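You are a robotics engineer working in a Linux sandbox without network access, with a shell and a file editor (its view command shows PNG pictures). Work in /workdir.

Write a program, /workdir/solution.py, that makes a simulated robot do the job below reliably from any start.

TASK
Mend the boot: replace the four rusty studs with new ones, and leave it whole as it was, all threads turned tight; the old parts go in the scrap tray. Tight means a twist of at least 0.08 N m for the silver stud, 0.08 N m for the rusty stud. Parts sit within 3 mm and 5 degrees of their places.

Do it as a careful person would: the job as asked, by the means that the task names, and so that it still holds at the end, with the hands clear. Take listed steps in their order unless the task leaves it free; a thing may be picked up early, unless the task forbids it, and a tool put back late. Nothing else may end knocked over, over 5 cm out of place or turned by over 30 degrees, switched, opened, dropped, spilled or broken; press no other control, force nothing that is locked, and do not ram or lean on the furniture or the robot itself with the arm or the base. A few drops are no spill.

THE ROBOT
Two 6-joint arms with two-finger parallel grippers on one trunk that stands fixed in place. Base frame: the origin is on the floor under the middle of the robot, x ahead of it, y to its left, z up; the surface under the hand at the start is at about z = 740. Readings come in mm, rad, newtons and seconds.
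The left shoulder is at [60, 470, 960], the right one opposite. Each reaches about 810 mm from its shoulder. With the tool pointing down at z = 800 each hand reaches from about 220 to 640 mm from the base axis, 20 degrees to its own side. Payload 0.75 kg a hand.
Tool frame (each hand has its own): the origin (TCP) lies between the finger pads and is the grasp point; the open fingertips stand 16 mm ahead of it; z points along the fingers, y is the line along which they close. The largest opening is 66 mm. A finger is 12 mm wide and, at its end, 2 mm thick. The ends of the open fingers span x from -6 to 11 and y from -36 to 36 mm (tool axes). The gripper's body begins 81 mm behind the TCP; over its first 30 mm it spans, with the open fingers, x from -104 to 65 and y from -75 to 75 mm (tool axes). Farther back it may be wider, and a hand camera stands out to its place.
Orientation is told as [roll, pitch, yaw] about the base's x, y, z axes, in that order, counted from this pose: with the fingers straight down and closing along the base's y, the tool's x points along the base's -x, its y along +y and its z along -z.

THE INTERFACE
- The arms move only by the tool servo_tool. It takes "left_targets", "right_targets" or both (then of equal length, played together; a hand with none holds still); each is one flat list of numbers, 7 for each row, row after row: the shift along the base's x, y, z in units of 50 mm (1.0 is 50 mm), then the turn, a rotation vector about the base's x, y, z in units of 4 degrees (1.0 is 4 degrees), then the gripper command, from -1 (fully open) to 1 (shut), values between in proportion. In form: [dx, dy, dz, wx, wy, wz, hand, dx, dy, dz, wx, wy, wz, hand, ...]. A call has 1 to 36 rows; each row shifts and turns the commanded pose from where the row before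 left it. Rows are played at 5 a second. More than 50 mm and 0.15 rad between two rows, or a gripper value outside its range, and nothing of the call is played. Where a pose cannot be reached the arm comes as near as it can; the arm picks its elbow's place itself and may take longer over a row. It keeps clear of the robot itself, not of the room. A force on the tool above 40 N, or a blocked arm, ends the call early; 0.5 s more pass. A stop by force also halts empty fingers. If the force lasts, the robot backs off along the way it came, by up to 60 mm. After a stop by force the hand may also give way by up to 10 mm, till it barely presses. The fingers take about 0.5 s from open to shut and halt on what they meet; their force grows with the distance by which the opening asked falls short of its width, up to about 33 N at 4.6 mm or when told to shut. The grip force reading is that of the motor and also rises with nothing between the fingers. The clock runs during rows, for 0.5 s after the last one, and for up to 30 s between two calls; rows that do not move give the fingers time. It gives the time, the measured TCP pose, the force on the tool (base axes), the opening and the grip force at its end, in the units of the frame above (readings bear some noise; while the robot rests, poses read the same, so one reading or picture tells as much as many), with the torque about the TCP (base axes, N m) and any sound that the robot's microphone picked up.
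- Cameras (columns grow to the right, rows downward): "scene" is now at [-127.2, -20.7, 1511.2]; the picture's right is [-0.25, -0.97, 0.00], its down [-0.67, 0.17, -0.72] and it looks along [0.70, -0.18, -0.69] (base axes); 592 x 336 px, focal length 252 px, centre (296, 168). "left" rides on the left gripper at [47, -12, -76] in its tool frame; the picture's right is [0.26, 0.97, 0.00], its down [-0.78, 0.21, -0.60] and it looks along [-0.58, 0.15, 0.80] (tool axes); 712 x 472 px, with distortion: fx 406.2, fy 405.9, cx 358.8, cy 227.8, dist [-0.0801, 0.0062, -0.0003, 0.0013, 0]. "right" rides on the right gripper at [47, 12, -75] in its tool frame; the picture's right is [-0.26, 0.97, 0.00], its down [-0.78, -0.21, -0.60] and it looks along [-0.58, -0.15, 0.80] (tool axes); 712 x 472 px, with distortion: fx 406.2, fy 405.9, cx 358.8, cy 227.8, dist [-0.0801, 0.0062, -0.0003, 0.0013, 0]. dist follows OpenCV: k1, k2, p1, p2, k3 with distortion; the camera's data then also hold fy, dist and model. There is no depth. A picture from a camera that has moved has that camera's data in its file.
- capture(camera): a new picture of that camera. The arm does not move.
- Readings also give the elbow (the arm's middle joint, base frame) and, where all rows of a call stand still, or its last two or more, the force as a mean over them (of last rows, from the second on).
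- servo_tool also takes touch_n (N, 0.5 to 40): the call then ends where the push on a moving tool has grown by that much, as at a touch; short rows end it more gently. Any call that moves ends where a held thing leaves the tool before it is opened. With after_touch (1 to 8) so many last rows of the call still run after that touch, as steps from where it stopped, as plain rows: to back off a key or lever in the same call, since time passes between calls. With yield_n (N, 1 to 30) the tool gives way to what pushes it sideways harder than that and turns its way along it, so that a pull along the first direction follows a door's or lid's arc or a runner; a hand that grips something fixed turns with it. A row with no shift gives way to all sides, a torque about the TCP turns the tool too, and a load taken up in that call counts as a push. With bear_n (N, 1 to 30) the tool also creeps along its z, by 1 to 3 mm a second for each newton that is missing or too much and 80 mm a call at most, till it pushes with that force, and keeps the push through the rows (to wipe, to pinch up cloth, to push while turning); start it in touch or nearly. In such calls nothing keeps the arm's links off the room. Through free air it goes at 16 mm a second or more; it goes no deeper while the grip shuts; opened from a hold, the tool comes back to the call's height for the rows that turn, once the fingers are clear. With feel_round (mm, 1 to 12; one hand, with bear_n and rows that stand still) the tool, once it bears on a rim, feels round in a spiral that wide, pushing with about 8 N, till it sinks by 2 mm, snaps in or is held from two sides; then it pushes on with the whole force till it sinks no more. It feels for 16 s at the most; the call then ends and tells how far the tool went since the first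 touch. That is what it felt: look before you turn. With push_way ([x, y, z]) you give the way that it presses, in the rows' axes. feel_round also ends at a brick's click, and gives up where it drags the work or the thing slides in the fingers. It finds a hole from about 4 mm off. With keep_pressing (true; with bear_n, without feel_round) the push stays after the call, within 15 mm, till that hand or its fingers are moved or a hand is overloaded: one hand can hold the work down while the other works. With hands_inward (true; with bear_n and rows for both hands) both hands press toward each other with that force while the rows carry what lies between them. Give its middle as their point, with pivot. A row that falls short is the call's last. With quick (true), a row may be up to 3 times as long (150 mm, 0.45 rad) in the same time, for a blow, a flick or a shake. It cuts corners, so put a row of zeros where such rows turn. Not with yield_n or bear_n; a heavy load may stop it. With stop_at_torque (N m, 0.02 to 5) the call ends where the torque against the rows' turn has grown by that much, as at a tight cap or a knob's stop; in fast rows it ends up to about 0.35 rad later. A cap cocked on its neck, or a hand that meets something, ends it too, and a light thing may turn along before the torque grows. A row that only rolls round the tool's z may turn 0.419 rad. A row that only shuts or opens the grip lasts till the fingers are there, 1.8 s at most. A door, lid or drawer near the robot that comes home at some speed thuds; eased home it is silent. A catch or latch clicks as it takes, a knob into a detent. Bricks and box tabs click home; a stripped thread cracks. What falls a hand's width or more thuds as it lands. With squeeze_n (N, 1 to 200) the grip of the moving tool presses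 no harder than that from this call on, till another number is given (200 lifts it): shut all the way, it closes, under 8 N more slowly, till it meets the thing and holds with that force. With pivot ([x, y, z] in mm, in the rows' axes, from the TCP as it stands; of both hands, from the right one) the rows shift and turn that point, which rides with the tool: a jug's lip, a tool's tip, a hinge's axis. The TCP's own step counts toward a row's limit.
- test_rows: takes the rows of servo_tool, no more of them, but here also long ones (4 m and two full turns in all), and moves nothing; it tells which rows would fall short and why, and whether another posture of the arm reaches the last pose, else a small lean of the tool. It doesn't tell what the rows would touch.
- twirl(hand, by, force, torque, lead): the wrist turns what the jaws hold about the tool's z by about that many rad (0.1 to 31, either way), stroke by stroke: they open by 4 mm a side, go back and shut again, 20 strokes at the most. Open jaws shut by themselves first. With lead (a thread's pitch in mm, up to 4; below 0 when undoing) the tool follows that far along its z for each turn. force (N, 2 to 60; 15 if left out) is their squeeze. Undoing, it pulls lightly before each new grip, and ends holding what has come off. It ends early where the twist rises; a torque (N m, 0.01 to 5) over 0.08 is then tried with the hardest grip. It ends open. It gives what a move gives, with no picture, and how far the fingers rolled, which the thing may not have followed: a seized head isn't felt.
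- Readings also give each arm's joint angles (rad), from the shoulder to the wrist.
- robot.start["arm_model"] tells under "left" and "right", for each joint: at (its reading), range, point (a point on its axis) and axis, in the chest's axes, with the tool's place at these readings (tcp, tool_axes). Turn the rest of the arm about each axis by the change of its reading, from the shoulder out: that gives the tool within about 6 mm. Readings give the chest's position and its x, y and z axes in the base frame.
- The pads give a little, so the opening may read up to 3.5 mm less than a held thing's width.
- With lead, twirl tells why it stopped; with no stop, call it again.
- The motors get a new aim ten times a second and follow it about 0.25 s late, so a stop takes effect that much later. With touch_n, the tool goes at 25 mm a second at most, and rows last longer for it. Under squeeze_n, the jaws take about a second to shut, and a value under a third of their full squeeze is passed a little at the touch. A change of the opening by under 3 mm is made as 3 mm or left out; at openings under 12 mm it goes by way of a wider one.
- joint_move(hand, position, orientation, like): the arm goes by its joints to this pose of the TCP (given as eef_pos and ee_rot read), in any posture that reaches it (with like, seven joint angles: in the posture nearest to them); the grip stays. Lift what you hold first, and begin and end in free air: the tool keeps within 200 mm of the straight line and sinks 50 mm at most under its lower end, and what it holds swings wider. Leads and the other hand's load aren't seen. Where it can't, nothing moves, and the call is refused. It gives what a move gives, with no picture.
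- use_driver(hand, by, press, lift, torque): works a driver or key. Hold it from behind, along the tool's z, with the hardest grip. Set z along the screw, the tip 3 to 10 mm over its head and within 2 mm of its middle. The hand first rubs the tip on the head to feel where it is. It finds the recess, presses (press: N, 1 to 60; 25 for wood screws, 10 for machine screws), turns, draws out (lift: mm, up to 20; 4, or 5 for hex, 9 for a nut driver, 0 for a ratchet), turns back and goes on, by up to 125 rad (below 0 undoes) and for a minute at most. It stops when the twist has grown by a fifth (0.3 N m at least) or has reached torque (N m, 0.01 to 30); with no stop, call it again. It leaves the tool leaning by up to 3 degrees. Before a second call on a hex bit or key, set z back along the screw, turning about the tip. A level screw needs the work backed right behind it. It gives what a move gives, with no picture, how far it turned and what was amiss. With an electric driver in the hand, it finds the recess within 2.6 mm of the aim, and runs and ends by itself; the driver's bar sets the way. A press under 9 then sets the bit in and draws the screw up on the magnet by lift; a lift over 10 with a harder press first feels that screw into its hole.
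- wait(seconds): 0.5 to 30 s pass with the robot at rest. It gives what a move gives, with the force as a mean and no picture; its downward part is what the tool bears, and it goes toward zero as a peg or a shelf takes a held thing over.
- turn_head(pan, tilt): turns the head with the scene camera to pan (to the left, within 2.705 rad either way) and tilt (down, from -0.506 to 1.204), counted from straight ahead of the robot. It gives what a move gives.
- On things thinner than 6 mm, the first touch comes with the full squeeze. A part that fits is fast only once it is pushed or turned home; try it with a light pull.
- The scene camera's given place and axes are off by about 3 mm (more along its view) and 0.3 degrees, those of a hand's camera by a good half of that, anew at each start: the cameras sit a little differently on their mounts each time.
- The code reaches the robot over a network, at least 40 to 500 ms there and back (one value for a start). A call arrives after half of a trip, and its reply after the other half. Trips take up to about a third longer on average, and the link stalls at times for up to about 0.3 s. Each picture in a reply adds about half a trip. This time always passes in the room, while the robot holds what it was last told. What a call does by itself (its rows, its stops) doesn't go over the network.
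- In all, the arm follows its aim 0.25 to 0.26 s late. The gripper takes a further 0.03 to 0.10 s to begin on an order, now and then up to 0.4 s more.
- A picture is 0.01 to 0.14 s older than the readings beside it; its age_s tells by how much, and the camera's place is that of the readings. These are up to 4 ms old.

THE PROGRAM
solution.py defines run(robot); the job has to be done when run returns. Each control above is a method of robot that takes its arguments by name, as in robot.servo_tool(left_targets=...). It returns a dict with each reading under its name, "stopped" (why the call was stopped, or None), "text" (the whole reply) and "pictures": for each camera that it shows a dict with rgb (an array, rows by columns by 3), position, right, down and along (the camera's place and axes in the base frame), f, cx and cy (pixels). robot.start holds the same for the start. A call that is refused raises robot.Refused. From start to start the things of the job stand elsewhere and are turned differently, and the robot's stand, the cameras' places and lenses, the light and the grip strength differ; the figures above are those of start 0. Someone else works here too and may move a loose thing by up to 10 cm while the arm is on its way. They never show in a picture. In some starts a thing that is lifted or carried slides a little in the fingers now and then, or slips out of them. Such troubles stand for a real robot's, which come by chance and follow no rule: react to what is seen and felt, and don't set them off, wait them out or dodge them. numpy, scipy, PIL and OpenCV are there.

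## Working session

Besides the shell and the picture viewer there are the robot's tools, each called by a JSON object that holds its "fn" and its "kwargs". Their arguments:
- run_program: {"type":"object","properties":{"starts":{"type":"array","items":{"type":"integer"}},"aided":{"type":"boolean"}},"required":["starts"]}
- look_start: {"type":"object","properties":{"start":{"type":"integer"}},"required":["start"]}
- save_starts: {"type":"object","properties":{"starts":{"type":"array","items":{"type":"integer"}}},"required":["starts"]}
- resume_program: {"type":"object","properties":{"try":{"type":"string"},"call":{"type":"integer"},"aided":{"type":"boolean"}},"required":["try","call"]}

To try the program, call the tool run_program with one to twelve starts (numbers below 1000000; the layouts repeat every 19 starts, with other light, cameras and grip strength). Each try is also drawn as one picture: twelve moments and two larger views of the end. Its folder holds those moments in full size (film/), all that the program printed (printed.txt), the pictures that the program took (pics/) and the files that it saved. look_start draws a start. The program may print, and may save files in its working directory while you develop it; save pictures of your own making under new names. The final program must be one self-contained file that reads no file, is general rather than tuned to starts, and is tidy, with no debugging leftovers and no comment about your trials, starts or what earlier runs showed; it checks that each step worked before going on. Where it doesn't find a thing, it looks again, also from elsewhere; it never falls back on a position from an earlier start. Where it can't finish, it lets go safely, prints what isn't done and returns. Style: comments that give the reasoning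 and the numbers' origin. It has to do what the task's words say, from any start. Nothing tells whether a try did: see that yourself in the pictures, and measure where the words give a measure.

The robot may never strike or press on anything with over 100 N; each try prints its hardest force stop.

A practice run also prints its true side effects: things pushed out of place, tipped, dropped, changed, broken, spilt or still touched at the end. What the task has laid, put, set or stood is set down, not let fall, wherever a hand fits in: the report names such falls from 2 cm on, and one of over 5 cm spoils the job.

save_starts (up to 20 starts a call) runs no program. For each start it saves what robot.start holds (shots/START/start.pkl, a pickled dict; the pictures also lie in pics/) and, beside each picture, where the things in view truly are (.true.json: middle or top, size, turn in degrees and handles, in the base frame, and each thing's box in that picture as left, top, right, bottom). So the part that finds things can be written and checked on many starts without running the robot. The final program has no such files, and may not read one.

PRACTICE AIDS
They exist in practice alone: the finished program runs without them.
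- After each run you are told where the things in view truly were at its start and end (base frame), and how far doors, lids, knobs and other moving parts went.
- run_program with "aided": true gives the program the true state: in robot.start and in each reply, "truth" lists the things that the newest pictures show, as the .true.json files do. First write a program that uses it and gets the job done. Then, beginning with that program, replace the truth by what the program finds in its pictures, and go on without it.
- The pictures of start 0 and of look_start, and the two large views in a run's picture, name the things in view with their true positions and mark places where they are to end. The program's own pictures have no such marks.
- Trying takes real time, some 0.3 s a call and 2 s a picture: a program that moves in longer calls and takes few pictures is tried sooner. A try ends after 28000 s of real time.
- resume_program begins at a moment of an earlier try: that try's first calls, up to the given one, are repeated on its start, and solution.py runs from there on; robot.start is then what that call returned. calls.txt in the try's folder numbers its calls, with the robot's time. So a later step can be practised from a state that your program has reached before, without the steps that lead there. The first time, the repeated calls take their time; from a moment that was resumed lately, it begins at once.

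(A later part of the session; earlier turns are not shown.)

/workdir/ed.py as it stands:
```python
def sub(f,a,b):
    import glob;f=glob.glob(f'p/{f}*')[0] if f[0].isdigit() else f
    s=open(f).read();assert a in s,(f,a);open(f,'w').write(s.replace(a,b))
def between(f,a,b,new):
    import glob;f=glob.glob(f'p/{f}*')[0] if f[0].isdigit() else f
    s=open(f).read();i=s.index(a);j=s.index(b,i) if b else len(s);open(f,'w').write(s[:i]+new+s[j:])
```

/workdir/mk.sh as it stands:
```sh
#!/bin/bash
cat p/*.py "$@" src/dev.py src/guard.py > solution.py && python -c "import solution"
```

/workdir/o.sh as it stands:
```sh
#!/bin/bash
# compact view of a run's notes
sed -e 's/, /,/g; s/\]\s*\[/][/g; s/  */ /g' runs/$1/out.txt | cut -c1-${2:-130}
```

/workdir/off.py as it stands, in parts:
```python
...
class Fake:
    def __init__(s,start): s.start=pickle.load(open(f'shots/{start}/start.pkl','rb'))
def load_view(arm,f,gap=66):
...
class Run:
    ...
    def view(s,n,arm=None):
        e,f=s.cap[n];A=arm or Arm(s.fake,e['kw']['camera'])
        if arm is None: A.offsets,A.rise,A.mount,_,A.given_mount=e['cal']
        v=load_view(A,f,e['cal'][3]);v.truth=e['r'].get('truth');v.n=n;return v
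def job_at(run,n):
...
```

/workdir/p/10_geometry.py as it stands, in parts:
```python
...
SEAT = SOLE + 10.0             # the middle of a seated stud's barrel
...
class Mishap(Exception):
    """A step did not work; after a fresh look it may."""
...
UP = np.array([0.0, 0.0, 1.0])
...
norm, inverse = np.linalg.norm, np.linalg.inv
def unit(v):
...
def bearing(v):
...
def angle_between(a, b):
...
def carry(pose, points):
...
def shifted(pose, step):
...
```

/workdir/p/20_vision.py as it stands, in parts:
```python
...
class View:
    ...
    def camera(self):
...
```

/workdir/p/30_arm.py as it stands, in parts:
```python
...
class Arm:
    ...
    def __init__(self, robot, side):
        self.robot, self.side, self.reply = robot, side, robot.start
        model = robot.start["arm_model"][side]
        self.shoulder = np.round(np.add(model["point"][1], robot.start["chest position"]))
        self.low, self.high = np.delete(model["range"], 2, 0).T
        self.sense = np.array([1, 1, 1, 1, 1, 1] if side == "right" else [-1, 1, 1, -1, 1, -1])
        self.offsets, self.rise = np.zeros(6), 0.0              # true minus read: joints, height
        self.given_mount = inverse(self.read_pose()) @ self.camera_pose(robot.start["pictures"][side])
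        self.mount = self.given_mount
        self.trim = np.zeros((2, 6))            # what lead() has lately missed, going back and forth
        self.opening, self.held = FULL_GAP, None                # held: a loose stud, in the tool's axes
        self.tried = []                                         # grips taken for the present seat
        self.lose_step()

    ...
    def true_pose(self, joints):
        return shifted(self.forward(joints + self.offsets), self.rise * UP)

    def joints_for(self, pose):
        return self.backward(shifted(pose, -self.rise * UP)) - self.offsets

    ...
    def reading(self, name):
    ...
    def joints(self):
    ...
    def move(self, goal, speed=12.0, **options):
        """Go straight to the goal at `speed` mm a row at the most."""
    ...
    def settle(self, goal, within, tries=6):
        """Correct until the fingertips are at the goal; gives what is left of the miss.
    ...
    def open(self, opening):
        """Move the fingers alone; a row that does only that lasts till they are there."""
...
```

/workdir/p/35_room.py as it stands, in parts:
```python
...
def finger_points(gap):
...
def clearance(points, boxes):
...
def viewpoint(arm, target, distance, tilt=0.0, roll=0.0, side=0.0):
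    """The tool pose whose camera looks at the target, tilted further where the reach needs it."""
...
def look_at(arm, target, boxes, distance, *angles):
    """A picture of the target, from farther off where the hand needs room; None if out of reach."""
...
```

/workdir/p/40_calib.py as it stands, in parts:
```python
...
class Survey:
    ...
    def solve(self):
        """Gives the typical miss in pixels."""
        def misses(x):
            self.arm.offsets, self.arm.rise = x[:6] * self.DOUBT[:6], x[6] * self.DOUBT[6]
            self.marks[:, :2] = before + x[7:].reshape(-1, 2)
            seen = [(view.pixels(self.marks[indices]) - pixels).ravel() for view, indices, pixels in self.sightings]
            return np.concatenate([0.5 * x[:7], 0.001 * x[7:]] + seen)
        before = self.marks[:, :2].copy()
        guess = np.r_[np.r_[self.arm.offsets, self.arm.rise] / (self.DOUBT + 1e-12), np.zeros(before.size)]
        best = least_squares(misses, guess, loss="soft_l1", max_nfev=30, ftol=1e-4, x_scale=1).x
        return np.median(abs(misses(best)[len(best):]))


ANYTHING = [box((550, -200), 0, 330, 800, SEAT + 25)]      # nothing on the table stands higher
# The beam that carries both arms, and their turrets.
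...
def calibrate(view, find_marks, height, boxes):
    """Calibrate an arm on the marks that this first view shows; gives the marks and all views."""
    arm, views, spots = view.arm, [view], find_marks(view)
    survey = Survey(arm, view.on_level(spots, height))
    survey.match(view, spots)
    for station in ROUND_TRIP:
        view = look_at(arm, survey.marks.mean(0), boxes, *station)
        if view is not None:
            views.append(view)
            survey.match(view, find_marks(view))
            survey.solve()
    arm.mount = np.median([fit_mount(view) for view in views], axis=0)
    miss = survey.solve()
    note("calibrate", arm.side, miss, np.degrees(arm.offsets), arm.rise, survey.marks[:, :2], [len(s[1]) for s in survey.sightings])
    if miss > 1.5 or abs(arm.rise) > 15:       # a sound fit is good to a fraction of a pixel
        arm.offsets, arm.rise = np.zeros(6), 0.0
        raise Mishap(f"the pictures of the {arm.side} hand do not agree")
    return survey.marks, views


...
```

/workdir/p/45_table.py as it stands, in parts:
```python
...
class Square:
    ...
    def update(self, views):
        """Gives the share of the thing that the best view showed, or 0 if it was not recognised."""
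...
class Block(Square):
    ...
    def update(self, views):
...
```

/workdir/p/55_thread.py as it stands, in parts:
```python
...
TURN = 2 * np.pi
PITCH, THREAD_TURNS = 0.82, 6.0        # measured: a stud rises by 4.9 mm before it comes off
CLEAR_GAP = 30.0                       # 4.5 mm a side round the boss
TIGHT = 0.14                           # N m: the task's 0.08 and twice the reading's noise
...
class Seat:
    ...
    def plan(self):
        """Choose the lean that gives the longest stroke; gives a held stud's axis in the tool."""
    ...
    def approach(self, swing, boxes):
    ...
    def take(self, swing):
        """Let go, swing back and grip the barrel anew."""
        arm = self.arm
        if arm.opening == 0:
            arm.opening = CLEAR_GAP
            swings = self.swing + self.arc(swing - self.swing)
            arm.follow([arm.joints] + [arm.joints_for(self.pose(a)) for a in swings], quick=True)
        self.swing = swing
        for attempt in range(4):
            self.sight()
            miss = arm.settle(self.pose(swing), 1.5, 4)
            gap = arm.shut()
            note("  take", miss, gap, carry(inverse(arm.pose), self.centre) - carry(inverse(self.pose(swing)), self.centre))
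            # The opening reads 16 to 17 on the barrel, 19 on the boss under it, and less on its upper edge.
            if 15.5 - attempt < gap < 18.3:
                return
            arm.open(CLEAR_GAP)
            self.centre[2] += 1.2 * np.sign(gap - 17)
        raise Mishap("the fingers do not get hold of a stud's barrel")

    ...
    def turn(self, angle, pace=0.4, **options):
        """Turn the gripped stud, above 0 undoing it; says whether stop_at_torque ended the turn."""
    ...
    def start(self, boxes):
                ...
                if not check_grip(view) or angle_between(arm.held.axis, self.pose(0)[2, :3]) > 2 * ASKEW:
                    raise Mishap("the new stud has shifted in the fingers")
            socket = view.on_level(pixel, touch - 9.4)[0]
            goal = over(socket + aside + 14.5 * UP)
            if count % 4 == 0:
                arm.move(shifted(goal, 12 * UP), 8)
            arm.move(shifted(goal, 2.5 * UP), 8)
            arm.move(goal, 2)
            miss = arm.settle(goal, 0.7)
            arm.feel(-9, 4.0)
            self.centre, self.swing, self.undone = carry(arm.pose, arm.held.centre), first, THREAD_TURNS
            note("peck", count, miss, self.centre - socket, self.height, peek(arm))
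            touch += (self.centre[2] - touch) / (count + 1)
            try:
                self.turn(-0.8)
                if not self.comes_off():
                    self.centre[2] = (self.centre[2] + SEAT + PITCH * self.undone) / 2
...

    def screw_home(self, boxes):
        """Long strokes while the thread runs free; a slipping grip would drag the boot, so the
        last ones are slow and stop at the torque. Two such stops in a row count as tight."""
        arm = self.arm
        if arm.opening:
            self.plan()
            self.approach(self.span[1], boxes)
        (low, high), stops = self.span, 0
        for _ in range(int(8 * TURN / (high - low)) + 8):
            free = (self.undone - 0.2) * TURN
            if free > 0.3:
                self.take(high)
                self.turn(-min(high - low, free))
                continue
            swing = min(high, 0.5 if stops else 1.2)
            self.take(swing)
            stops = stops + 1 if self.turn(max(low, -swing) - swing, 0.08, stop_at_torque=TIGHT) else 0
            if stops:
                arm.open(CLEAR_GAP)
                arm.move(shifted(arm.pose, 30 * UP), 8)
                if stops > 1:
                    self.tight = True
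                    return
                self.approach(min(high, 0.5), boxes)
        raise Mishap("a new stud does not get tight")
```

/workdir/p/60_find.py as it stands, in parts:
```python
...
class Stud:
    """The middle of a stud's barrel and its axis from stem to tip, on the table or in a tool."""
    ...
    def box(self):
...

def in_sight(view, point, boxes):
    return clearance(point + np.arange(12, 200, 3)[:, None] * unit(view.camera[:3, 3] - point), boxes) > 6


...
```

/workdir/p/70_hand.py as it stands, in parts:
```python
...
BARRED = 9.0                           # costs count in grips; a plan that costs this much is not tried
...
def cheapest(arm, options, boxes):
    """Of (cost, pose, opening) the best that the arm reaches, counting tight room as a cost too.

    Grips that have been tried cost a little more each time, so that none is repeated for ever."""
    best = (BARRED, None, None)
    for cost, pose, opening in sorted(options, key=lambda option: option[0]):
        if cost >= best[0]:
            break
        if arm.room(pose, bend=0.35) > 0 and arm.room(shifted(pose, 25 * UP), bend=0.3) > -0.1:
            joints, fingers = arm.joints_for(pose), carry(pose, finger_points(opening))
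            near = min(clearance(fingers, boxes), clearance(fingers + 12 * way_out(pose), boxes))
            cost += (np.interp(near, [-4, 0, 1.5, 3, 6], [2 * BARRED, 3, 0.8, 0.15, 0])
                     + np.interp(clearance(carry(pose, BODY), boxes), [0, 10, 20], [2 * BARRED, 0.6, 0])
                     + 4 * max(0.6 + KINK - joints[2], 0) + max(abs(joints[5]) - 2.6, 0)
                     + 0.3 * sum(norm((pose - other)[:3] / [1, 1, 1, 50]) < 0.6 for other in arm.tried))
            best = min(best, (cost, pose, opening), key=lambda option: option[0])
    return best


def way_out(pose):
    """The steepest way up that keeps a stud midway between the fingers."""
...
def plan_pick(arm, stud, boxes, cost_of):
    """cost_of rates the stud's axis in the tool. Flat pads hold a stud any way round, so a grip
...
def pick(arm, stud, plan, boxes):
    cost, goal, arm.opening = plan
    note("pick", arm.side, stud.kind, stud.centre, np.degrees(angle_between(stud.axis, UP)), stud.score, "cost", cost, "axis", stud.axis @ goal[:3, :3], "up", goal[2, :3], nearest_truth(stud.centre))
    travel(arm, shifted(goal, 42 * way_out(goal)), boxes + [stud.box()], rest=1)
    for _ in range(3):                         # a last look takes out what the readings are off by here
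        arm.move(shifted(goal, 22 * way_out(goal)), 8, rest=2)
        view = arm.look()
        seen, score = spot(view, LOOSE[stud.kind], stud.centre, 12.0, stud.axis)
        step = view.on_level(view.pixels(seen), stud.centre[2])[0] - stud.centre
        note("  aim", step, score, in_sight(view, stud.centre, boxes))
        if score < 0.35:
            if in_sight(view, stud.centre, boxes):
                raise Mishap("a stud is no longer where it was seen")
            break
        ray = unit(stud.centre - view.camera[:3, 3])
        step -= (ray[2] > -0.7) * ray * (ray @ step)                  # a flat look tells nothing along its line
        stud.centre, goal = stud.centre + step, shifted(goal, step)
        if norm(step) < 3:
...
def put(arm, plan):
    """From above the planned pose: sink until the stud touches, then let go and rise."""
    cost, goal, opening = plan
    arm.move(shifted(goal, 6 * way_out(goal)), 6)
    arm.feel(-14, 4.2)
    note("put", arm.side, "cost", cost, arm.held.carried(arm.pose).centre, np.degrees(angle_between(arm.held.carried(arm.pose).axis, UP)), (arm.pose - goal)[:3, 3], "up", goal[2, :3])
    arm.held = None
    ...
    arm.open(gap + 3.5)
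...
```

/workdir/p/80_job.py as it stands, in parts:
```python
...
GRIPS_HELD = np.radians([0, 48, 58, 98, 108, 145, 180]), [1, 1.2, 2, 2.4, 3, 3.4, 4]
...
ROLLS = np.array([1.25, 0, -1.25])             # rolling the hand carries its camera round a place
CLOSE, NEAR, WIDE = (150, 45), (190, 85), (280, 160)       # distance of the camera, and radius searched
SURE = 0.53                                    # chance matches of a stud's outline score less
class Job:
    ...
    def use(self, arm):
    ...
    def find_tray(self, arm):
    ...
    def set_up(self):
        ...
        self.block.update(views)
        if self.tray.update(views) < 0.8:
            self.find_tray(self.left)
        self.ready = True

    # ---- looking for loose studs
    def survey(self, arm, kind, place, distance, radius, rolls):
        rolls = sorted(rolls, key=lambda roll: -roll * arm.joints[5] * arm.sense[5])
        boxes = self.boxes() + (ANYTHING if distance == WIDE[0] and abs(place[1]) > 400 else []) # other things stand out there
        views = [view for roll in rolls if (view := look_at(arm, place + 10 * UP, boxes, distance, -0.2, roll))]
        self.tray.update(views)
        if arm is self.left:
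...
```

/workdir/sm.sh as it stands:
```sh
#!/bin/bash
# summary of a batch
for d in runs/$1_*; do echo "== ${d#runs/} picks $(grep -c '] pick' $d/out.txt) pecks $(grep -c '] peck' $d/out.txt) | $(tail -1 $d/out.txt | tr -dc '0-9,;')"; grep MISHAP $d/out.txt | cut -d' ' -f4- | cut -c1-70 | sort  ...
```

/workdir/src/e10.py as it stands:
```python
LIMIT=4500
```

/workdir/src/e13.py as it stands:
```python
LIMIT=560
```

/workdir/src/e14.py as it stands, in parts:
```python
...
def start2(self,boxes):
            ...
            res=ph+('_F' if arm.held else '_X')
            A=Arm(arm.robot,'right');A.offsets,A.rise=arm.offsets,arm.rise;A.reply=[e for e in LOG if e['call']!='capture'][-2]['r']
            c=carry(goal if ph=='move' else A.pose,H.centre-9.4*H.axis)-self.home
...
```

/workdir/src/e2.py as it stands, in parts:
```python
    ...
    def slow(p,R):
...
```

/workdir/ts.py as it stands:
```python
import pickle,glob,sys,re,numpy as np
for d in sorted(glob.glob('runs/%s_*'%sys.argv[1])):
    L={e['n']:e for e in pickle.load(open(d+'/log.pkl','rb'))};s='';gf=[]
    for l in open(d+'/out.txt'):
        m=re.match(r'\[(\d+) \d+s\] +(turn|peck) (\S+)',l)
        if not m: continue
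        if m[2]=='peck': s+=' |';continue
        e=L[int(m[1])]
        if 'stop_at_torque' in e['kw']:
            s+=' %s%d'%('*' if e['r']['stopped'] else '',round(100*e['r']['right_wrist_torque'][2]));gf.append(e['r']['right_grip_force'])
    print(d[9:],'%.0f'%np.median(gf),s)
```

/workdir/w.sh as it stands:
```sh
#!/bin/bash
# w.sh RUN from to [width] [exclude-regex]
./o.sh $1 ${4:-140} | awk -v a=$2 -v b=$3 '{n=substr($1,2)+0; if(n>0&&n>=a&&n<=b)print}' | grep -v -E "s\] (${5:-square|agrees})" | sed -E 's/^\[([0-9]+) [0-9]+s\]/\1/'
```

```bash
cd /workdir && python - <<'E'
from ed import *
sub('30','self.offsets, self.rise = np.zeros(6), 0.0              # true minus read: joints, height','self.offsets, self.shift = np.zeros(6), np.zeros(3)     # true minus read: joints, place')
sub('30','self.rise * UP)\n\n','self.shift)\n\n')
sub('30','-self.rise * UP','-self.shift')
sub('40','self.arm.offsets, self.arm.rise = x[:6] * self.DOUBT[:6], x[6] * self.DOUBT[6]','self.arm.offsets, self.arm.shift[2] = x[:6] * self.DOUBT[:6], x[6] * self.DOUBT[6]')
sub('40','self.arm.offsets, self.arm.rise]','self.arm.offsets, self.arm.shift[2]]')
sub('40','arm.offsets, arm.rise = np.zeros(6), 0.0','arm.offsets, arm.shift = np.zeros(6), np.zeros(3)')
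sub('40','arm.rise','arm.shift[2]')
sub('50','survey.solve()\n        note("boot", survey.solve(), ','miss = survey.solve()\n        note("boot", miss, ')
sub('50','arm.rise','arm.shift[2]')
sub('src/dev.py','s.rise','s.shift.copy()')
sub('off.py',"A.offsets,A.rise,A.mount,_,A.given_mount=e['cal']","A.offsets,A.shift,A.mount,_,A.given_mount=e['cal'];A.shift=A.shift*UP if np.ndim(A.shift)==0 else A.shift")
sub('40','ANYTHING = [box((550, -200), 0, 330, 800, SEAT + 25)]      #','ANYTHING = [box((550, 0), 0, 330, 1000, SEAT + 25)]        #')
sub('60','''def in_sight(view, point, boxes):
    return clearance(point + np.arange(12, 200, 3)[:, None] * unit(view.camera[:3, 3] - point), boxes) > 6''','''def in_sight(camera, point, boxes):
    return clearance(point + np.arange(12, 200, 3)[:, None] * unit(camera[:3, 3] - point), boxes) > 6''')
sub('60','in_sight(view, point','in_sight(view.camera, point')
sub('70','in_sight(view, stud','in_sight(view.camera, stud')
sub('70','''            near = min(clearance(fingers, boxes), clearance(fingers + 12 * way_out(pose), boxes))
            cost += (np.interp(near, [-4, 0, 1.5, 3, 6], [2 * BARRED, 3, 0.8, 0.15, 0])
''','''            beside = clearance(fingers + 12 * way_out(pose), boxes)    # walls are known to some 3 mm only
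            cost += (np.interp(min(clearance(fingers, boxes), beside), [-4, 0, 1.5, 3, 6], [2 * BARRED, 3, 0.8, 0.15, 0])
                     + np.interp(beside, [2, 7], [0.6, 0])
''')
between('80','        rolls = sorted(rolls, key=lambda roll: -roll','        self.tray.update(views)','''        def hidden(roll):
            pose = viewpoint(arm, target, distance, -0.2, roll)
            return pose is None or not in_sight(pose @ arm.mount, target, self.boxes())
        target, boxes = place + 10 * UP, self.boxes()
        if abs(place[1]) > 450 and norm((place - self.block.place)[:2]) > 200:
            boxes += ANYTHING                  # other things stand out there
        if distance == CLOSE[0]:
            rolls = sorted([*rolls, *rolls[1] + SPARE_ROLLS], key=hidden)[:3]
        rolls = sorted(rolls, key=lambda roll: -roll * arm.joints[5] * arm.sense[5])
        views = [view for roll in rolls if (view := look_at(arm, target, boxes, distance, -0.2, roll))]
''')
sub('80','''CLOSE, NEAR, WIDE''','''SPARE_ROLLS = np.array([2.5, -2.5, 1.9, -1.9, 0.6, -0.6])
CLOSE, NEAR, WIDE''')
sub('80','''            self.find_tray(self.left)
        self.ready = True
''','''            self.find_tray(self.left)
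        # Each arm has made a map of its own; they differ by up to 20 mm, and the tray joins them.
        before = self.tray.place
        self.find_tray(self.use(self.right))
        step = (self.tray.place - before) * [1, 1, 0]
        if norm(step) < 30:
            self.left.shift, self.block.place = self.left.shift + step, self.block.place + step
        self.ready = True
''')
between('55','    def screw_home(self, boxes):',None,'''    def screw_home(self, boxes):
        """Long strokes while the thread runs free, which the count tells to a tenth of a turn.

        A slipping grip drags the boot, so the last strokes are short and slow. One is firm if it
        stops at the torque or ends above it; friction can fake either, so three are asked for."""
        arm = self.arm
        if arm.opening:
            self.plan()
            self.approach(self.span[1], boxes)
        (low, high), firm = self.span, 0
        for _ in range(int(THREAD_TURNS * TURN / (high - low)) + 20):
            rest = self.undone * TURN
            if rest > 1.3:
                self.take(high)
                self.turn(-min(high - low, rest - 1))
                continue
            stroke = np.clip(rest + 0.4, 0.6, high - low)
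            self.take((low + high + stroke) / 2)
            stopped = self.turn(-stroke, 0.08, stop_at_torque=TIGHT)
            firm += stopped or arm.reading("wrist_torque")[2] > TIGHT + 0.1 * self.tilt    # a leaning hand rubs more
            if stopped or firm == 3:
                arm.open(CLEAR_GAP)
                arm.move(shifted(arm.pose, 30 * UP), 8)
                if firm == 3:
                    self.tight = True
                    return
                self.approach((low + high + 0.6) / 2, boxes)
        raise Mishap("a new stud does not get tight")


''')
E
cat > fin.py <<'E'
"builds the final file: the parts without their log lines"
import glob,re,ast
s=''.join(open(f).read() for f in sorted(glob.glob('p/*.py')))
s=re.sub(r'(?m)^ *note(_lag)?\(.*\n','',s)
for a in ('miss = arm.settle(self.pose(swing)','miss = arm.settle(goal, 0.7)','        miss = survey.solve()\n        self.seats'):
    assert a in s,a;s=s.replace(a,a.replace('miss = ',''))
open('final.py','w').write(s.rstrip()+'\n');T=ast.parse(s)
import builtins
names={n.id for n in ast.walk(T) if isinstance(n,ast.Name) and isinstance(n.ctx,ast.Load)}|{n.attr for n in ast.walk(T) if isinstance(n,ast.Attribute) and isinstance(n.ctx,ast.Load)}
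bound={n.id for n in ast.walk(T) if isinstance(n,ast.Name) and isinstance(n.ctx,ast.Store)}|{n.name for n in ast.walk(T) if isinstance(n,(ast.FunctionDef,ast.ClassDef,ast.alias,ast.ExceptHandler))}|{n.arg for n in ast.walk(T) if isinstance(n,ast.arg)}|{'np'}
print('undefined',{n.id for n in ast.walk(T) if isinstance(n,ast.Name)}-bound-set(dir(builtins)))
print('unused',(bound|{n.attr for n in ast.walk(T) if isinstance(n,ast.Attribute)})-names-{'__init__','run','_',None,'numpy'})
for f in ast.walk(T):
    if isinstance(f,ast.FunctionDef):
        u=({n.id for n in ast.walk(f) if isinstance(n,ast.Name) and isinstance(n.ctx,ast.Store)}|{a.arg for a in f.args.args})-{n.id for n in ast.walk(f) if isinstance(n,ast.Name) and isinstance(n.ctx,ast.Load)}-{'_','self'}
        if u: print('unused in',f.name,u)
print(s.count('\n'),'lines, longest',max(map(len,s.split('\n'))))
E
python fin.py; ./mk.sh src/e10.py; cat > g2.py <<'E'
exec(open('off.py').read())
def note(*a):pass
J,R=job_at('028_start91',1340);arm=J.left;t=np.array([501.8,92.85,750])
for roll in [*ROLLS,*SPARE_ROLLS]:
    p=viewpoint(arm,t,150,-.2,roll);print(roll,p is not None and in_sight(p@arm.mount,t,J.boxes()),end='; ')
s=Stud('new',[501.8,92.85,749],[0.01,0,-1])
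for i in range(4):
    c,p,o=plan_pick(arm,s,J.boxes(),lambda axis:min(np.interp(angle_between(axis, -UP), *GRIPS_HELD) + 40 * axis[1] ** 2, 4.2));arm.tried+=[p,p]
    print('\n',c,p[2,:3],np.degrees(bearing(p[:3,1])-J.tray.place[2]),clearance(carry(p,finger_points(o)),J.tray.boxes()),end='')
E
python g2.py
```

```text
undefined set()
unused set()
unused in blobs {'count'}
unused in pick {'cost'}
unused in put {'cost'}
1725 lines, longest 135
1.25 True; 0.0 False; -1.25 False; 2.5 True; -2.5 True; 1.9 True; -1.9 False; 0.6 True; -0.6 False; 
 4.174997232390206 [-0.35  0.   -0.94] -62.13718519062542 3.8764305114702893
 4.199199284271316 [ 0.35  0.   -0.94] 117.86281480937458 3.8764305114701756
 4.366227187610897 [ 0.06  0.   -1.  ] -69.63718519062543 2.8005631243725637
 4.366227187610898 [-0.06  0.   -1.  ] 110.3628148093746 2.8005631243725673
```

```bash
cd /workdir && grep -n "count" p/20_vision.py | head -3; python - <<'E'
from ed import *
sub('70','    cost, goal, arm.opening = plan\n','    _, goal, arm.opening = plan\n')
sub('70','    cost, goal, opening = plan\n','    _, goal, opening = plan\n')
sub('70','"cost", cost,','"cost", plan[0],')
sub('20','count, ','_, ')
E
python fin.py; echo "LIMIT=750" > src/e13.py; ./mk.sh src/e13.py
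```

```text
135:# Hollow corners give weaker edges than rims do, so they count half.
201:    count, labels, stats, _ = cv2.connectedComponentsWithStats(mask.astype(np.uint8))
undefined set()
unused set()
1725 lines, longest 135
```

{"fn": "run_program", "kwargs": {"starts": [85], "aided": true}}

```text
start 85: the program ran to its end; ended at 550 s after 291 calls; force stops 0; side effects: none; picture: runs/029_start85/film.png
truly, at the start (base frame, mm): football boot middle [560.0, -325.0, 803.0], turned -109.0 degrees; silver stud middle [528.0, -332.0, 871.0], turned -109.0 degrees; silver stud middle [647.0, 208.0, 750.0], turned -64.0 degrees; silver stud middle [480.0, 135.0, 758.0], turned -148.0 degrees; silver stud middle [565.0, -397.0, 871.0], turned -109.0 degrees; rusty stud middle [568.0, -233.0, 871.0], turned -109.0 degrees; rusty stud middle [612.0, -248.0, 871.0], turned -109.0 degrees; rusty stud middle [581.0, -351.0, 871.0], turned -109.0 degrees; rusty stud middle [511.0, -378.0, 871.0], turned -109.0 degrees; scrap top [543.0, -59.0, 744.0], turned 149.0 degrees; scrap tray middle [543.0, -59.0, 755.0], turned 149.0 degrees; green stud block middle [535.0, 160.0, 749.0], turned -90.0 degrees
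truly, at the end (base frame, mm): football boot middle [560.0, -324.0, 803.0], turned -109.0 degrees; silver stud middle [647.0, 208.0, 750.0], turned -64.0 degrees; silver stud middle [611.0, -247.0, 871.0], turned -62.0 degrees; rusty stud middle [567.0, -232.0, 871.0], turned -109.0 degrees; scrap top [542.0, -55.0, 744.0], turned 149.0 degrees; scrap tray middle [542.0, -55.0, 755.0], turned 149.0 degrees; green stud block middle [535.0, 160.0, 749.0], turned -90.0 degrees
^^^^^^^^^^^
KeyboardInterrupt: watchdog

real s 750 cpu 29
```

```bash
cd /workdir && python ts2.py 029; ./sm.sh 029; grep "square 65" runs/029_start85/out.txt | cut -c1-70 | head -12; ./w.sh 029_start85 262 291 110 "square|agrees|sight" | tail -14
```

```text
start85 
   t31 free 3..13 [0.2 -1.4 25 d54] [-0.1 -0.0 *-8 d0]
== 029_start85 picks 2 pecks 1 | 
[38 56s]   square 65.0 [543.36, -63.36, 1.06] 0.91 0.57
[40 61s]   square 65.0 [543.37, -59.06, 1.02] 0.96 1.0
[44 69s]   square 65.0 [566.03, -78.37, 1.02] 0.96 0.86
[46 71s]   square 65.0 [565.77, -78.27, 1.02] 0.96 1.0
[140 259s]   square 65.0 [563.81, -74.17, 1.0] 0.96 1.0
[148 274s]   square 65.0 [563.99, -75.06, 1.04] 0.94 0.86
[154 290s]   square 65.0 [565.16, -83.63, 1.06] 0.89 0.14
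[184 346s]   square 65.0 [569.06, -76.44, 0.98] 0.95 0.29
264 take 0.54 16.8 [0.28,-0.28,0.45]
265 turn -2.4 [-0.87,-0.74,0.36][-9.7,-5.4,1.1] 0.08 16.8
268 take 0.66 16.8 [0.28,-0.52,0.34]
269 turn -2.4 [-0.93,-1.15,0.35][-12.4,-6.4,1.5] 0.08 16.8
272 take 0.34 16.8 [-0.12,-0.31,-0.1]
273 turn -2.4 [-1.33,-0.48,-0.05][-11.0,-5.6,0.7] 0.06 16.8
276 take 0.97 16.8 [0.74,0.01,-0.58]
277 turn -2.3 [-0.96,1.59,0.43][-10.8,-5.1,0.9] 0.08 16.8
280 take 1.06 16.8 [1.2,-0.02,0.16]
281 turn -1.4 [1.74,-0.02,0.4][-2.4,-2.8,-0.8] 0.25 16.8
284 take 1.3 16.8 [0.53,-0.09,1.38]
285 STOP servo_tool stopped in row 3 (right hand): the torque grew by the amount asked; the commanded p
285 turn -0.04 [-0.19,0.05,-0.27][-1.4,-0.1,-3.5] -0.08 16.8
287 approach new [625.94,-269.21,870.47] 600.51 31.51 [-68.75,68.75]
```

```bash
cd /workdir && python - <<'E'
from ed import *
sub('80','they differ by up to 20 mm','they differ by up to 30 mm')
sub('80','if norm(step) < 30:','if norm(step) < 45:')
E
./mk.sh src/e10.py
```

```text
(no output)
```

{"fn": "run_program", "kwargs": {"starts": [96,99,100,101,102,105,106,107,110,111,113,129], "aided": true}}

```text
start 96: the program ran to its end; ended at 1593 s after 832 calls; force stops 0; side effects: none; picture: runs/030_start96/film.png
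truly, at the start (base frame, mm): football boot middle [505.0, -266.0, 803.0], turned -174.0 degrees; silver stud middle [502.0, 97.0, 758.0], turned -85.0 degrees; silver stud middle [651.0, 152.0, 749.0], turned -73.0 degrees; silver stud middle [484.0, -240.0, 871.0], turned -174.0 degrees; silver stud middle [491.0, 260.0, 750.0], turned -49.0 degrees; silver stud middle [443.0, -302.0, 871.0], turned -174.0 degrees; rusty stud middle [597.0, -279.0, 871.0], turned -174.0 degrees; rusty stud middle [491.0, -296.0, 871.0], turned -174.0 degrees; rusty stud middle [436.0, -245.0, 871.0], turned -174.0 degrees; scrap top [527.0, -72.0, 744.0], turned 17.0 degrees; green stud block middle [535.0, 160.0, 749.0], turned -90.0 degrees; scrap tray middle [527.0, -72.0, 755.0], turned 17.0 degrees
truly, at the end (base frame, mm): football boot middle [506.0, -267.0, 803.0], turned -174.0 degrees; silver stud middle [592.0, -234.0, 871.0], turned -88.0 degrees; silver stud middle [437.0, -245.0, 871.0], turned -84.0 degrees; scrap top [528.0, -64.0, 744.0], turned 16.0 degrees
real s 2051 cpu 69

start 99: the program ran to its end; ended at 2156 s after 1004 calls; force stops 0; side effects: none; picture: runs/030_start99/film.png
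truly, at the start (base frame, mm): football boot middle [525.0, -294.0, 803.0], turned -177.0 degrees; silver stud middle [609.0, 272.0, 750.0], turned -163.0 degrees; silver stud middle [505.0, 185.0, 750.0], turned 162.0 degrees; silver stud middle [506.0, -267.0, 871.0], turned -177.0 degrees; silver stud middle [520.0, 135.0, 758.0], turned -19.0 degrees; silver stud middle [688.0, 138.0, 749.0], turned -83.0 degrees; silver stud middle [461.0, -327.0, 871.0], turned -177.0 degrees; rusty stud middle [613.0, -266.0, 871.0], turned -177.0 degrees; rusty stud middle [616.0, -312.0, 871.0], turned -177.0 degrees; rusty stud middle [509.0, -323.0, 871.0], turned -177.0 degrees; rusty stud middle [457.0, -269.0, 871.0], turned -177.0 degrees; scrap top [619.0, -75.0, 744.0], turned 6.0 degrees
truly, at the end (base frame, mm): football boot middle [526.0, -299.0, 803.0], turned -179.0 degrees; silver stud middle [616.0, -320.0, 871.0], turned -39.0 degrees; silver stud middle [459.0, -271.0, 871.0], turned 9.0 degrees; scrap top [614.0, -69.0, 744.0], turned 5.0 degrees
real s 2629 cpu 92

start 100: the program ran to its end; ended at 1801 s after 928 calls; force stops 0; side effects: none; picture: runs/030_start100/film.png
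truly, at the start (base frame, mm): football boot middle [466.0, -225.0, 803.0], turned -133.0 degrees; silver stud middle [488.0, 161.0, 749.0], turned 109.0 degrees; silver stud middle [621.0, 268.0, 757.0], turned 77.0 degrees; silver stud middle [433.0, -219.0, 871.0], turned -133.0 degrees; silver stud middle [567.0, 136.0, 749.0], turned 175.0 degrees; silver stud middle [664.0, 160.0, 749.0], turned -41.0 degrees; silver stud middle [441.0, -293.0, 871.0], turned -133.0 degrees; rusty stud middle [543.0, -176.0, 871.0], turned -133.0 degrees; rusty stud middle [474.0, -257.0, 871.0], turned -133.0 degrees; rusty stud middle [399.0, -254.0, 871.0], turned -133.0 degrees; scrap top [538.0, 40.0, 744.0], turned -174.0 degrees; scrap tray middle [538.0, 40.0, 755.0], turned -174.0 degrees
truly, at the end (base frame, mm): football boot middle [462.0, -224.0, 803.0], turned -134.0 degrees; silver stud middle [395.0, -252.0, 871.0], turned 159.0 degrees; rusty stud middle [512.0, 59.0, 753.0], turned 134.0 degrees; rusty stud middle [531.0, 35.0, 753.0], turned -66.0 degrees; rusty stud middle [508.0, 17.0, 753.0], turned -59.0 degrees; rusty stud middle [553.0, 66.0, 753.0], turned -116.0 degrees; scrap top [536.0, 42.0, 744.0], turned -174.0 degrees
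real s 2205 cpu 122

start 101: the program ran to its end; ended at 2273 s after 1276 calls; force stops 0; side effects: none; picture: runs/030_start101/film.png
truly, at the start (base frame, mm): football boot middle [494.0, -272.0, 803.0], turned -143.0 degrees; silver stud middle [521.0, 72.0, 749.0], turned -3.0 degrees; silver stud middle [413.0, 175.0, 749.0], turned -119.0 degrees; silver stud middle [463.0, -260.0, 871.0], turned -143.0 degrees; silver stud middle [558.0, 127.0, 762.0], turned -95.0 degrees; silver stud middle [458.0, -335.0, 871.0], turned -143.0 degrees; rusty stud middle [552.0, -201.0, 871.0], turned -143.0 degrees; rusty stud middle [579.0, -237.0, 871.0], turned -143.0 degrees; rusty stud middle [496.0, -305.0, 871.0], turned -143.0 degrees; rusty stud middle [423.0, -289.0, 871.0], turned -143.0 degrees; scrap top [517.0, -6.0, 744.0], turned -90.0 degrees; scrap tray middle [517.0, -6.0, 755.0], turned -90.0 degrees; green stud block middle [528.0, 157.0, 749.0], turned -95.0 degrees
truly, at the end (base frame, mm): football boot middle [494.0, -270.0, 803.0], turned -145.0 degrees; silver stud middle [580.0, -237.0, 871.0], turned -31.0 degrees; scrap top [518.0, -4.0, 744.0], turned -90.0 degrees; green stud block middle [528.0, 158.0, 749.0], turned -95.0 degrees
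real s 2485 cpu 211

start 102: the program ran to its end; ended at 2038 s after 1084 calls; force stops 1, the hardest at 40 N; side effects: none; picture: runs/030_start102/film.png
truly, at the start (base frame, mm): football boot middle [527.0, -189.0, 803.0], turned 142.0 degrees; silver stud middle [650.0, 302.0, 758.0], turned 115.0 degrees; silver stud middle [530.0, -156.0, 871.0], turned 142.0 degrees; silver stud middle [473.0, 198.0, 750.0], turned -83.0 degrees; silver stud middle [686.0, 225.0, 750.0], turned -21.0 degrees; silver stud middle [457.0, -171.0, 871.0], turned 142.0 degrees; rusty stud middle [612.0, -225.0, 871.0], turned 142.0 degrees; rusty stud middle [584.0, -261.0, 871.0], turned 142.0 degrees; rusty stud middle [496.0, -200.0, 871.0], turned 142.0 degrees; rusty stud middle [492.0, -125.0, 871.0], turned 142.0 degrees; scrap top [531.0, 87.0, 744.0], turned 76.0 degrees; scrap tray middle [531.0, 87.0, 755.0], turned 76.0 degrees; green stud block middle [585.0, 260.0, 749.0], turned -90.0 degrees
truly, at the end (base frame, mm): football boot middle [524.0, -197.0, 803.0], turned 139.0 degrees; rusty stud middle [520.0, 66.0, 754.0], turned 126.0 degrees; rusty stud middle [568.0, 66.0, 753.0], turned 104.0 degrees; rusty stud middle [516.0, 109.0, 753.0], turned 102.0 degrees; rusty stud middle [533.0, 83.0, 753.0], turned 72.0 degrees; scrap top [535.0, 83.0, 744.0], turned 77.0 degrees; green stud block middle [585.0, 260.0, 749.0], turned -90.0 degrees
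real s 2413 cpu 126

start 105: the program ran to its end; ended at 1620 s after 805 calls; force stops 0; side effects: none; picture: runs/030_start105/film.png
truly, at the start (base frame, mm): football boot middle [355.0, -230.0, 803.0], turned 173.0 degrees; silver stud middle [586.0, 218.0, 758.0], turned -42.0 degrees; silver stud middle [612.0, 163.0, 757.0], turned 170.0 degrees; silver stud middle [589.0, 92.0, 758.0], turned 59.0 degrees; rusty stud middle [446.0, -218.0, 871.0], turned 173.0 degrees; rusty stud middle [441.0, -263.0, 871.0], turned 173.0 degrees; scrap top [554.0, -53.0, 744.0], turned 85.0 degrees; scrap tray middle [554.0, -53.0, 755.0], turned 85.0 degrees; green stud block middle [549.0, 152.0, 749.0], turned -87.0 degrees
truly, at the end (base frame, mm): football boot middle [355.0, -232.0, 803.0], turned 173.0 degrees; silver stud middle [441.0, -265.0, 871.0], turned -54.0 degrees; silver stud middle [334.0, -257.0, 871.0], turned 104.0 degrees; scrap top [551.0, -52.0, 744.0], turned 86.0 degrees
real s 1868 cpu 72

start 106: the program ran to its end; ended at 2098 s after 989 calls; force stops 0; side effects: none; picture: runs/030_start106/film.png
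truly, at the start (base frame, mm): football boot middle [533.0, -334.0, 803.0], turned -170.0 degrees; silver stud middle [511.0, -11.0, 749.0], turned -129.0 degrees; silver stud middle [511.0, -310.0, 871.0], turned -170.0 degrees; silver stud middle [569.0, 48.0, 758.0], turned -177.0 degrees; silver stud middle [636.0, 167.0, 750.0], turned 106.0 degrees; silver stud middle [473.0, -374.0, 871.0], turned -170.0 degrees; rusty stud middle [617.0, -297.0, 871.0], turned -170.0 degrees; rusty stud middle [625.0, -342.0, 871.0], turned -170.0 degrees; rusty stud middle [520.0, -365.0, 871.0], turned -170.0 degrees; rusty stud middle [463.0, -317.0, 871.0], turned -170.0 degrees; scrap top [564.0, -134.0, 744.0], turned -60.0 degrees; green stud block middle [535.0, 110.0, 749.0], turned -90.0 degrees; scrap tray middle [564.0, -134.0, 755.0], turned -60.0 degrees
truly, at the end (base frame, mm): football boot middle [535.0, -338.0, 803.0], turned -172.0 degrees; silver stud middle [521.0, -368.0, 871.0], turned -12.0 degrees; silver stud middle [465.0, -318.0, 871.0], turned 118.0 degrees; silver stud middle [627.0, -349.0, 871.0], turned -47.0 degrees; silver stud middle [473.0, -375.0, 871.0], turned -172.0 degrees; scrap top [568.0, -130.0, 744.0], turned -61.0 degrees
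real s 2201 cpu 85

start 107: the program ran to its end; ended at 1690 s after 881 calls; force stops 0; side effects: none; picture: runs/030_start107/film.png
truly, at the start (base frame, mm): football boot middle [486.0, -314.0, 803.0], turned -171.0 degrees; silver stud middle [464.0, -289.0, 871.0], turned -171.0 degrees; silver stud middle [424.0, -353.0, 871.0], turned -171.0 degrees; rusty stud middle [577.0, -323.0, 871.0], turned -171.0 degrees; rusty stud middle [472.0, -344.0, 871.0], turned -171.0 degrees; rusty stud middle [416.0, -295.0, 871.0], turned -171.0 degrees; scrap top [531.0, -92.0, 744.0], turned 42.0 degrees
truly, at the end (base frame, mm): football boot middle [491.0, -312.0, 803.0], turned -173.0 degrees; silver stud middle [422.0, -291.0, 871.0], turned -137.0 degrees; silver stud middle [477.0, -342.0, 871.0], turned 23.0 degrees; silver stud middle [470.0, -286.0, 871.0], turned -173.0 degrees; silver stud middle [429.0, -349.0, 871.0], turned -173.0 degrees; scrap top [533.0, -83.0, 744.0], turned 40.0 degrees
real s 1956 cpu 77

start 110: the program ran to its end; ended at 2171 s after 1200 calls; force stops 0; side effects: none; picture: runs/030_start110/film.png
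truly, at the start (base frame, mm): football boot middle [588.0, -245.0, 803.0], turned 168.0 degrees; silver stud middle [442.0, 226.0, 749.0], turned -79.0 degrees; silver stud middle [632.0, 264.0, 750.0], turned -98.0 degrees; silver stud middle [577.0, -214.0, 871.0], turned 168.0 degrees; silver stud middle [507.0, 103.0, 750.0], turned 106.0 degrees; silver stud middle [544.0, 275.0, 758.0], turned 91.0 degrees; silver stud middle [518.0, -260.0, 871.0], turned 168.0 degrees; rusty stud middle [680.0, -240.0, 871.0], turned 168.0 degrees; rusty stud middle [671.0, -285.0, 871.0], turned 168.0 degrees; rusty stud middle [565.0, -269.0, 871.0], turned 168.0 degrees; rusty stud middle [529.0, -203.0, 871.0], turned 168.0 degrees; scrap top [470.0, 15.0, 744.0], turned -62.0 degrees; scrap tray middle [470.0, 15.0, 755.0], turned -62.0 degrees; green stud block middle [539.0, 211.0, 749.0], turned -81.0 degrees
truly, at the end (base frame, mm): football boot middle [586.0, -249.0, 803.0], turned 167.0 degrees; silver stud middle [563.0, -272.0, 871.0], turned 179.0 degrees; silver stud middle [575.0, -217.0, 871.0], turned 167.0 degrees; silver stud middle [515.0, -262.0, 871.0], turned 167.0 degrees; rusty stud middle [462.0, 1.0, 753.0], turned 144.0 degrees; rusty stud middle [498.0, 6.0, 753.0], turned 155.0 degrees; rusty stud middle [437.0, 21.0, 753.0], turned -130.0 degrees; rusty stud middle [479.0, 40.0, 753.0], turned -139.0 degrees; scrap top [465.0, 18.0, 744.0], turned -63.0 degrees; green stud block middle [539.0, 211.0, 749.0], turned -81.0 degrees
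real s 2948 cpu 127

start 111: the program ran to its end; ended at 2246 s after 1266 calls; force stops 1, the hardest at 40 N; side effects: none; picture: runs/030_start111/film.png
truly, at the start (base frame, mm): football boot middle [600.0, -252.0, 803.0], turned -152.0 degrees; silver stud middle [455.0, 105.0, 750.0], turned 120.0 degrees; silver stud middle [448.0, 253.0, 749.0], turned 16.0 degrees; silver stud middle [571.0, -235.0, 871.0], turned -152.0 degrees; silver stud middle [515.0, 103.0, 750.0], turned -112.0 degrees; silver stud middle [555.0, -308.0, 871.0], turned -152.0 degrees; rusty stud middle [668.0, -190.0, 871.0], turned -152.0 degrees; rusty stud middle [690.0, -231.0, 871.0], turned -152.0 degrees; rusty stud middle [597.0, -285.0, 871.0], turned -152.0 degrees; rusty stud middle [528.0, -257.0, 871.0], turned -152.0 degrees; scrap top [571.0, 16.0, 744.0], turned -94.0 degrees; green stud block middle [527.0, 212.0, 749.0], turned -91.0 degrees; scrap tray middle [571.0, 16.0, 755.0], turned -94.0 degrees
truly, at the end (base frame, mm): football boot middle [601.0, -259.0, 803.0], turned -156.0 degrees; silver stud middle [573.0, -241.0, 871.0], turned -156.0 degrees; rusty stud middle [590.0, -14.0, 753.0], turned -126.0 degrees; rusty stud middle [564.0, 4.0, 753.0], turned -162.0 degrees; rusty stud middle [559.0, 48.0, 753.0], turned -75.0 degrees; rusty stud middle [544.0, -16.0, 753.0], turned -4.0 degrees; scrap top [569.0, 15.0, 744.0], turned -93.0 degrees; green stud block middle [527.0, 212.0, 749.0], turned -91.0 degrees
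real s 2985 cpu 97

start 113: the program ran to its end; ended at 1915 s after 978 calls; force stops 0; side effects: none; picture: runs/030_start113/film.png
truly, at the start (base frame, mm): football boot middle [593.0, -303.0, 803.0], turned 136.0 degrees; silver stud middle [615.0, 141.0, 749.0], turned 62.0 degrees; silver stud middle [413.0, 198.0, 749.0], turned 55.0 degrees; silver stud middle [600.0, -271.0, 871.0], turned 136.0 degrees; silver stud middle [642.0, 246.0, 750.0], turned -2.0 degrees; rusty stud middle [565.0, -237.0, 871.0], turned 136.0 degrees; scrap top [512.0, -52.0, 744.0], turned -58.0 degrees; scrap tray middle [512.0, -52.0, 755.0], turned -58.0 degrees; green stud block middle [535.0, 160.0, 749.0], turned -90.0 degrees
truly, at the end (base frame, mm): football boot middle [592.0, -309.0, 803.0], turned 136.0 degrees; silver stud middle [565.0, -242.0, 871.0], turned -61.0 degrees; silver stud middle [560.0, -317.0, 871.0], turned 173.0 degrees; silver stud middle [641.0, -387.0, 871.0], turned -15.0 degrees; silver stud middle [673.0, -354.0, 871.0], turned 96.0 degrees; rusty stud middle [505.0, -60.0, 753.0], turned 84.0 degrees; rusty stud middle [476.0, -43.0, 753.0], turned -3.0 degrees; rusty stud middle [538.0, -53.0, 753.0], turned -119.0 degrees; rusty stud middle [519.0, -20.0, 753.0], turned -175.0 degrees; scrap top [509.0, -43.0, 744.0], turned -58.0 degrees
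real s 2524 cpu 72

start 129: the program ran to its end; ended at 2567 s after 1269 calls; force stops 2, the hardest at 40 N; side effects: none; picture: runs/030_start129/film.png
truly, at the start (base frame, mm): football boot middle [588.0, -245.0, 803.0], turned 168.0 degrees; silver stud middle [442.0, 226.0, 749.0], turned -79.0 degrees; silver stud middle [632.0, 264.0, 750.0], turned -98.0 degrees; silver stud middle [577.0, -214.0, 871.0], turned 168.0 degrees; silver stud middle [507.0, 103.0, 750.0], turned 106.0 degrees; silver stud middle [544.0, 275.0, 758.0], turned 91.0 degrees; silver stud middle [518.0, -260.0, 871.0], turned 168.0 degrees; rusty stud middle [680.0, -240.0, 871.0], turned 168.0 degrees; rusty stud middle [671.0, -285.0, 871.0], turned 168.0 degrees; rusty stud middle [565.0, -269.0, 871.0], turned 168.0 degrees; scrap top [470.0, 15.0, 744.0], turned -62.0 degrees; scrap tray middle [470.0, 15.0, 755.0], turned -62.0 degrees; green stud block middle [539.0, 211.0, 749.0], turned -81.0 degrees
truly, at the end (base frame, mm): football boot middle [584.0, -256.0, 803.0], turned 165.0 degrees; silver stud middle [560.0, -278.0, 871.0], turned 6.0 degrees; silver stud middle [574.0, -224.0, 871.0], turned 165.0 degrees; rusty stud middle [465.0, 3.0, 753.0], turned 143.0 degrees; rusty stud middle [438.0, 20.0, 753.0], turned -54.0 degrees; rusty stud middle [478.0, 40.0, 753.0], turned -103.0 degrees; rusty stud middle [498.0, 2.0, 753.0], turned -128.0 degrees; scrap top [470.0, 15.0, 744.0], turned -61.0 degrees; green stud block middle [539.0, 211.0, 749.0], turned -81.0 degrees
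real s 3033 cpu 107
```

```bash
cd /workdir; ./sm.sh 030; python pk.py 030 | cut -c1-200; python ts.py 030
```

```text
== 030_start100 picks 9 pecks 4 | 4,0;0;4,0,0
== 030_start101 picks 7 pecks 3 | 3,0;1;4,0,0
== 030_start102 picks 12 pecks 5 | 4,0;0;4,0,0
 1 stopped in row 2 (right hand): the force on the tool passed its limit 
== 030_start105 picks 8 pecks 4 | 4,0;0;4,0,0
== 030_start106 picks 11 pecks 4 | 4,0;0;4,0,0
 1 a new stud has slipped away
== 030_start107 picks 9 pecks 5 | 4,0;0;4,0,0
== 030_start110 picks 9 pecks 4 | 4,0;0;4,0,0
== 030_start111 picks 9 pecks 5 | 4,0;0;4,0,0
 1 stopped in row 2 (right hand): the force on the tool passed its limit 
== 030_start113 picks 8 pecks 4 | 4,0;0;4,0,0
== 030_start129 picks 10 pecks 6 | 4,0;0;4,0,0
 1 stopped in row 2 (right hand): the force on the tool passed its limit 
 1 stopped in row 6 (right hand): the force on the tool passed its limit 
== 030_start96 picks 8 pecks 4 | 4,0;0;4,0,0
== 030_start99 picks 10 pecks 5 | 4,0;0;4,0,0
start100  L40:3 R40:-1 * L90:2 R40:-1 * L40:4 R40:-1 * Lr40:0 L40:2 R40:-1 *
start101  L0:2 R40:-1 * L180:3 R90:1 R40:-1 * L90:2 R40:-1 *
start102  L0:1 R40:-1 * L120:2 R90:1 R40:-1 * L180:3 R120:2 R40:-1 * !708 R40:-2 * Lr40:0 L120:2 R40:-1 *
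start105  L0:1 R40:-1 * L0:1 R40:-1 * L0:1 R40:-1 * L40:4 R40:-1 *
start106  L180:3 R90:1 R40:-1 * L0:2 R40:-1 * L40:1 !658 R120:2 R90:1 R40:-2 * L120:2 R40:-1 *
start107  L180:4 R90:1 R40:-1 *x2 L40:3 R40:-1 * L90:2 R40:-1 * L40:3 R40:-1 *
start110  L0:1 R40:-1 * L120:2 R40:-1 * L90:2 R40:-1 * L180:4 R120:2 R40:-1 *
start111  L40:1 R40:-1 * L40:1 R40:-1 !613 R40:-1 * L120:2 R40:-1 * L120:2 R40:-1 *x2
start113  L120:2 R40:-1 * L120:2 R40:-1 * L40:3 R40:-1 * L90:2 R40:-1 *
start129  L0:1 R40:-1 * L120:2 R40:-1 * !605 R40:-1 *x2 !685 L180:4 R120:2 R40:-1 * L90:2 R40:-1 *
start96  L0:1 R40:-1 * L120:2 R40:-1 * L90:2 R40:-1 * L120:2 R40:-1 *
start99  L180:3 R90:1 R40:-1 * L120:3 R90:1 R40:-1 *x2 L90:5 R40:-1 * L0:1 R40:-1 *
start100 33  | *-18 28 29 | 19 24 19 | 18 *-8 *-8 | *-3 28 29
start101 33  | 29 20 *-15 | 16 *-4 *-13 | 23 30 27
start102 33  | 23 21 *-7 | 23 36 33 | | 14 *-15 *-9 31 | *1 *-6 31
start105 33  | 13 *3 *-12 *-13 | *-1 *-4 *-10 | *2 *-2 *-9 | 14 30 31 30
start106 33  | *-14 23 23 | 11 *-18 *-10 *-13 | 17 32 *-5 | *-15 *-12 *-7
start107 33  | | 27 27 *-15 | -2 14 *-12 *-8 *-8 | 22 32 34 | *-10 *-11 *-12
start110 33  | 25 *-12 13 *-13 | 25 *-8 *-4 | *-17 *-8 *-11 | *-20 *-9 *-4
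start111 33  | 31 *-7 7 *-2 | 35 *-5 *-4 | 19 *-10 *-15 | | *-3 *-11 *-13
start113 33  | 26 *-16 *-9 | 29 27 *-12 | 16 *-15 28 | 17 29 29
start129 33  | 20 *-13 *-4 7 21 *-14 | | | 30 24 21 16 25 | *-20 *-17 *-12 | *-9 19 24
start96 33  | 29 *-18 *-14 | 26 18 25 | 21 35 34 | *-14 32 28
start99 33  | *-9 28 *-9 | | 27 *-13 28 | 21 35 *-14 | 27 28 26
```

```bash
cd /workdir && ./w.sh 030_start101 0 2000 220 | grep "survey.* new" | grep "(" | sed -E 's/\[[0-9]+,[0-9,]+\] //; s/\.0//g' | head -50;  grep "square 50" runs/030_start101/out.txt | head -3| cut -c1-80
```

```text
141 survey left new [523,171,740] 280 ([548,142,762],3,19) ([450,267,750],179,11) ([402,188,747],91,0.76) ([511,85,749],88,0.7)
147 survey left new [548,142,740] 150 ([547,142,763],2,15)
177 survey right new [358,-50,740] 150 ([357,-52,748],37,0.9)
356 survey left new [450,267,740] 150 ([449,267,751],179,0.98)
386 survey right new [358,-50,740] 150 ([361,-56,748],89,0.8)
415 survey right new [358,-50,740] 150 ([356,-54,748],38,0.91)
587 survey left new [402,188,740] 150 ([402,188,750],88,0.82)
615 survey right new [358,-50,740] 150 ([360,-54,748],39,0.87)
767 survey left new [511,85,740] 280 ([511,86,749],89,0.7)
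779 survey left new [490,97,740] 280 ([511,86,749],88,0.71)
811 survey left new [500,100,740] 190 ([511,87,750],90,0.94) ([561,111,753],31,0.44)
835 survey left new [600,100,740] 190 ([511,86,750],89,0.86)
[24 35s]   square 50.0 [528.34, 154.24, 1.48] 0.96 1.0
[38 54s]   square 50.0 [537.52, 161.47, 1.49] 0.96 1.0
[141 235s]   square 50.0 [523.42, 170.74, 1.5] 0.95 1.0
```

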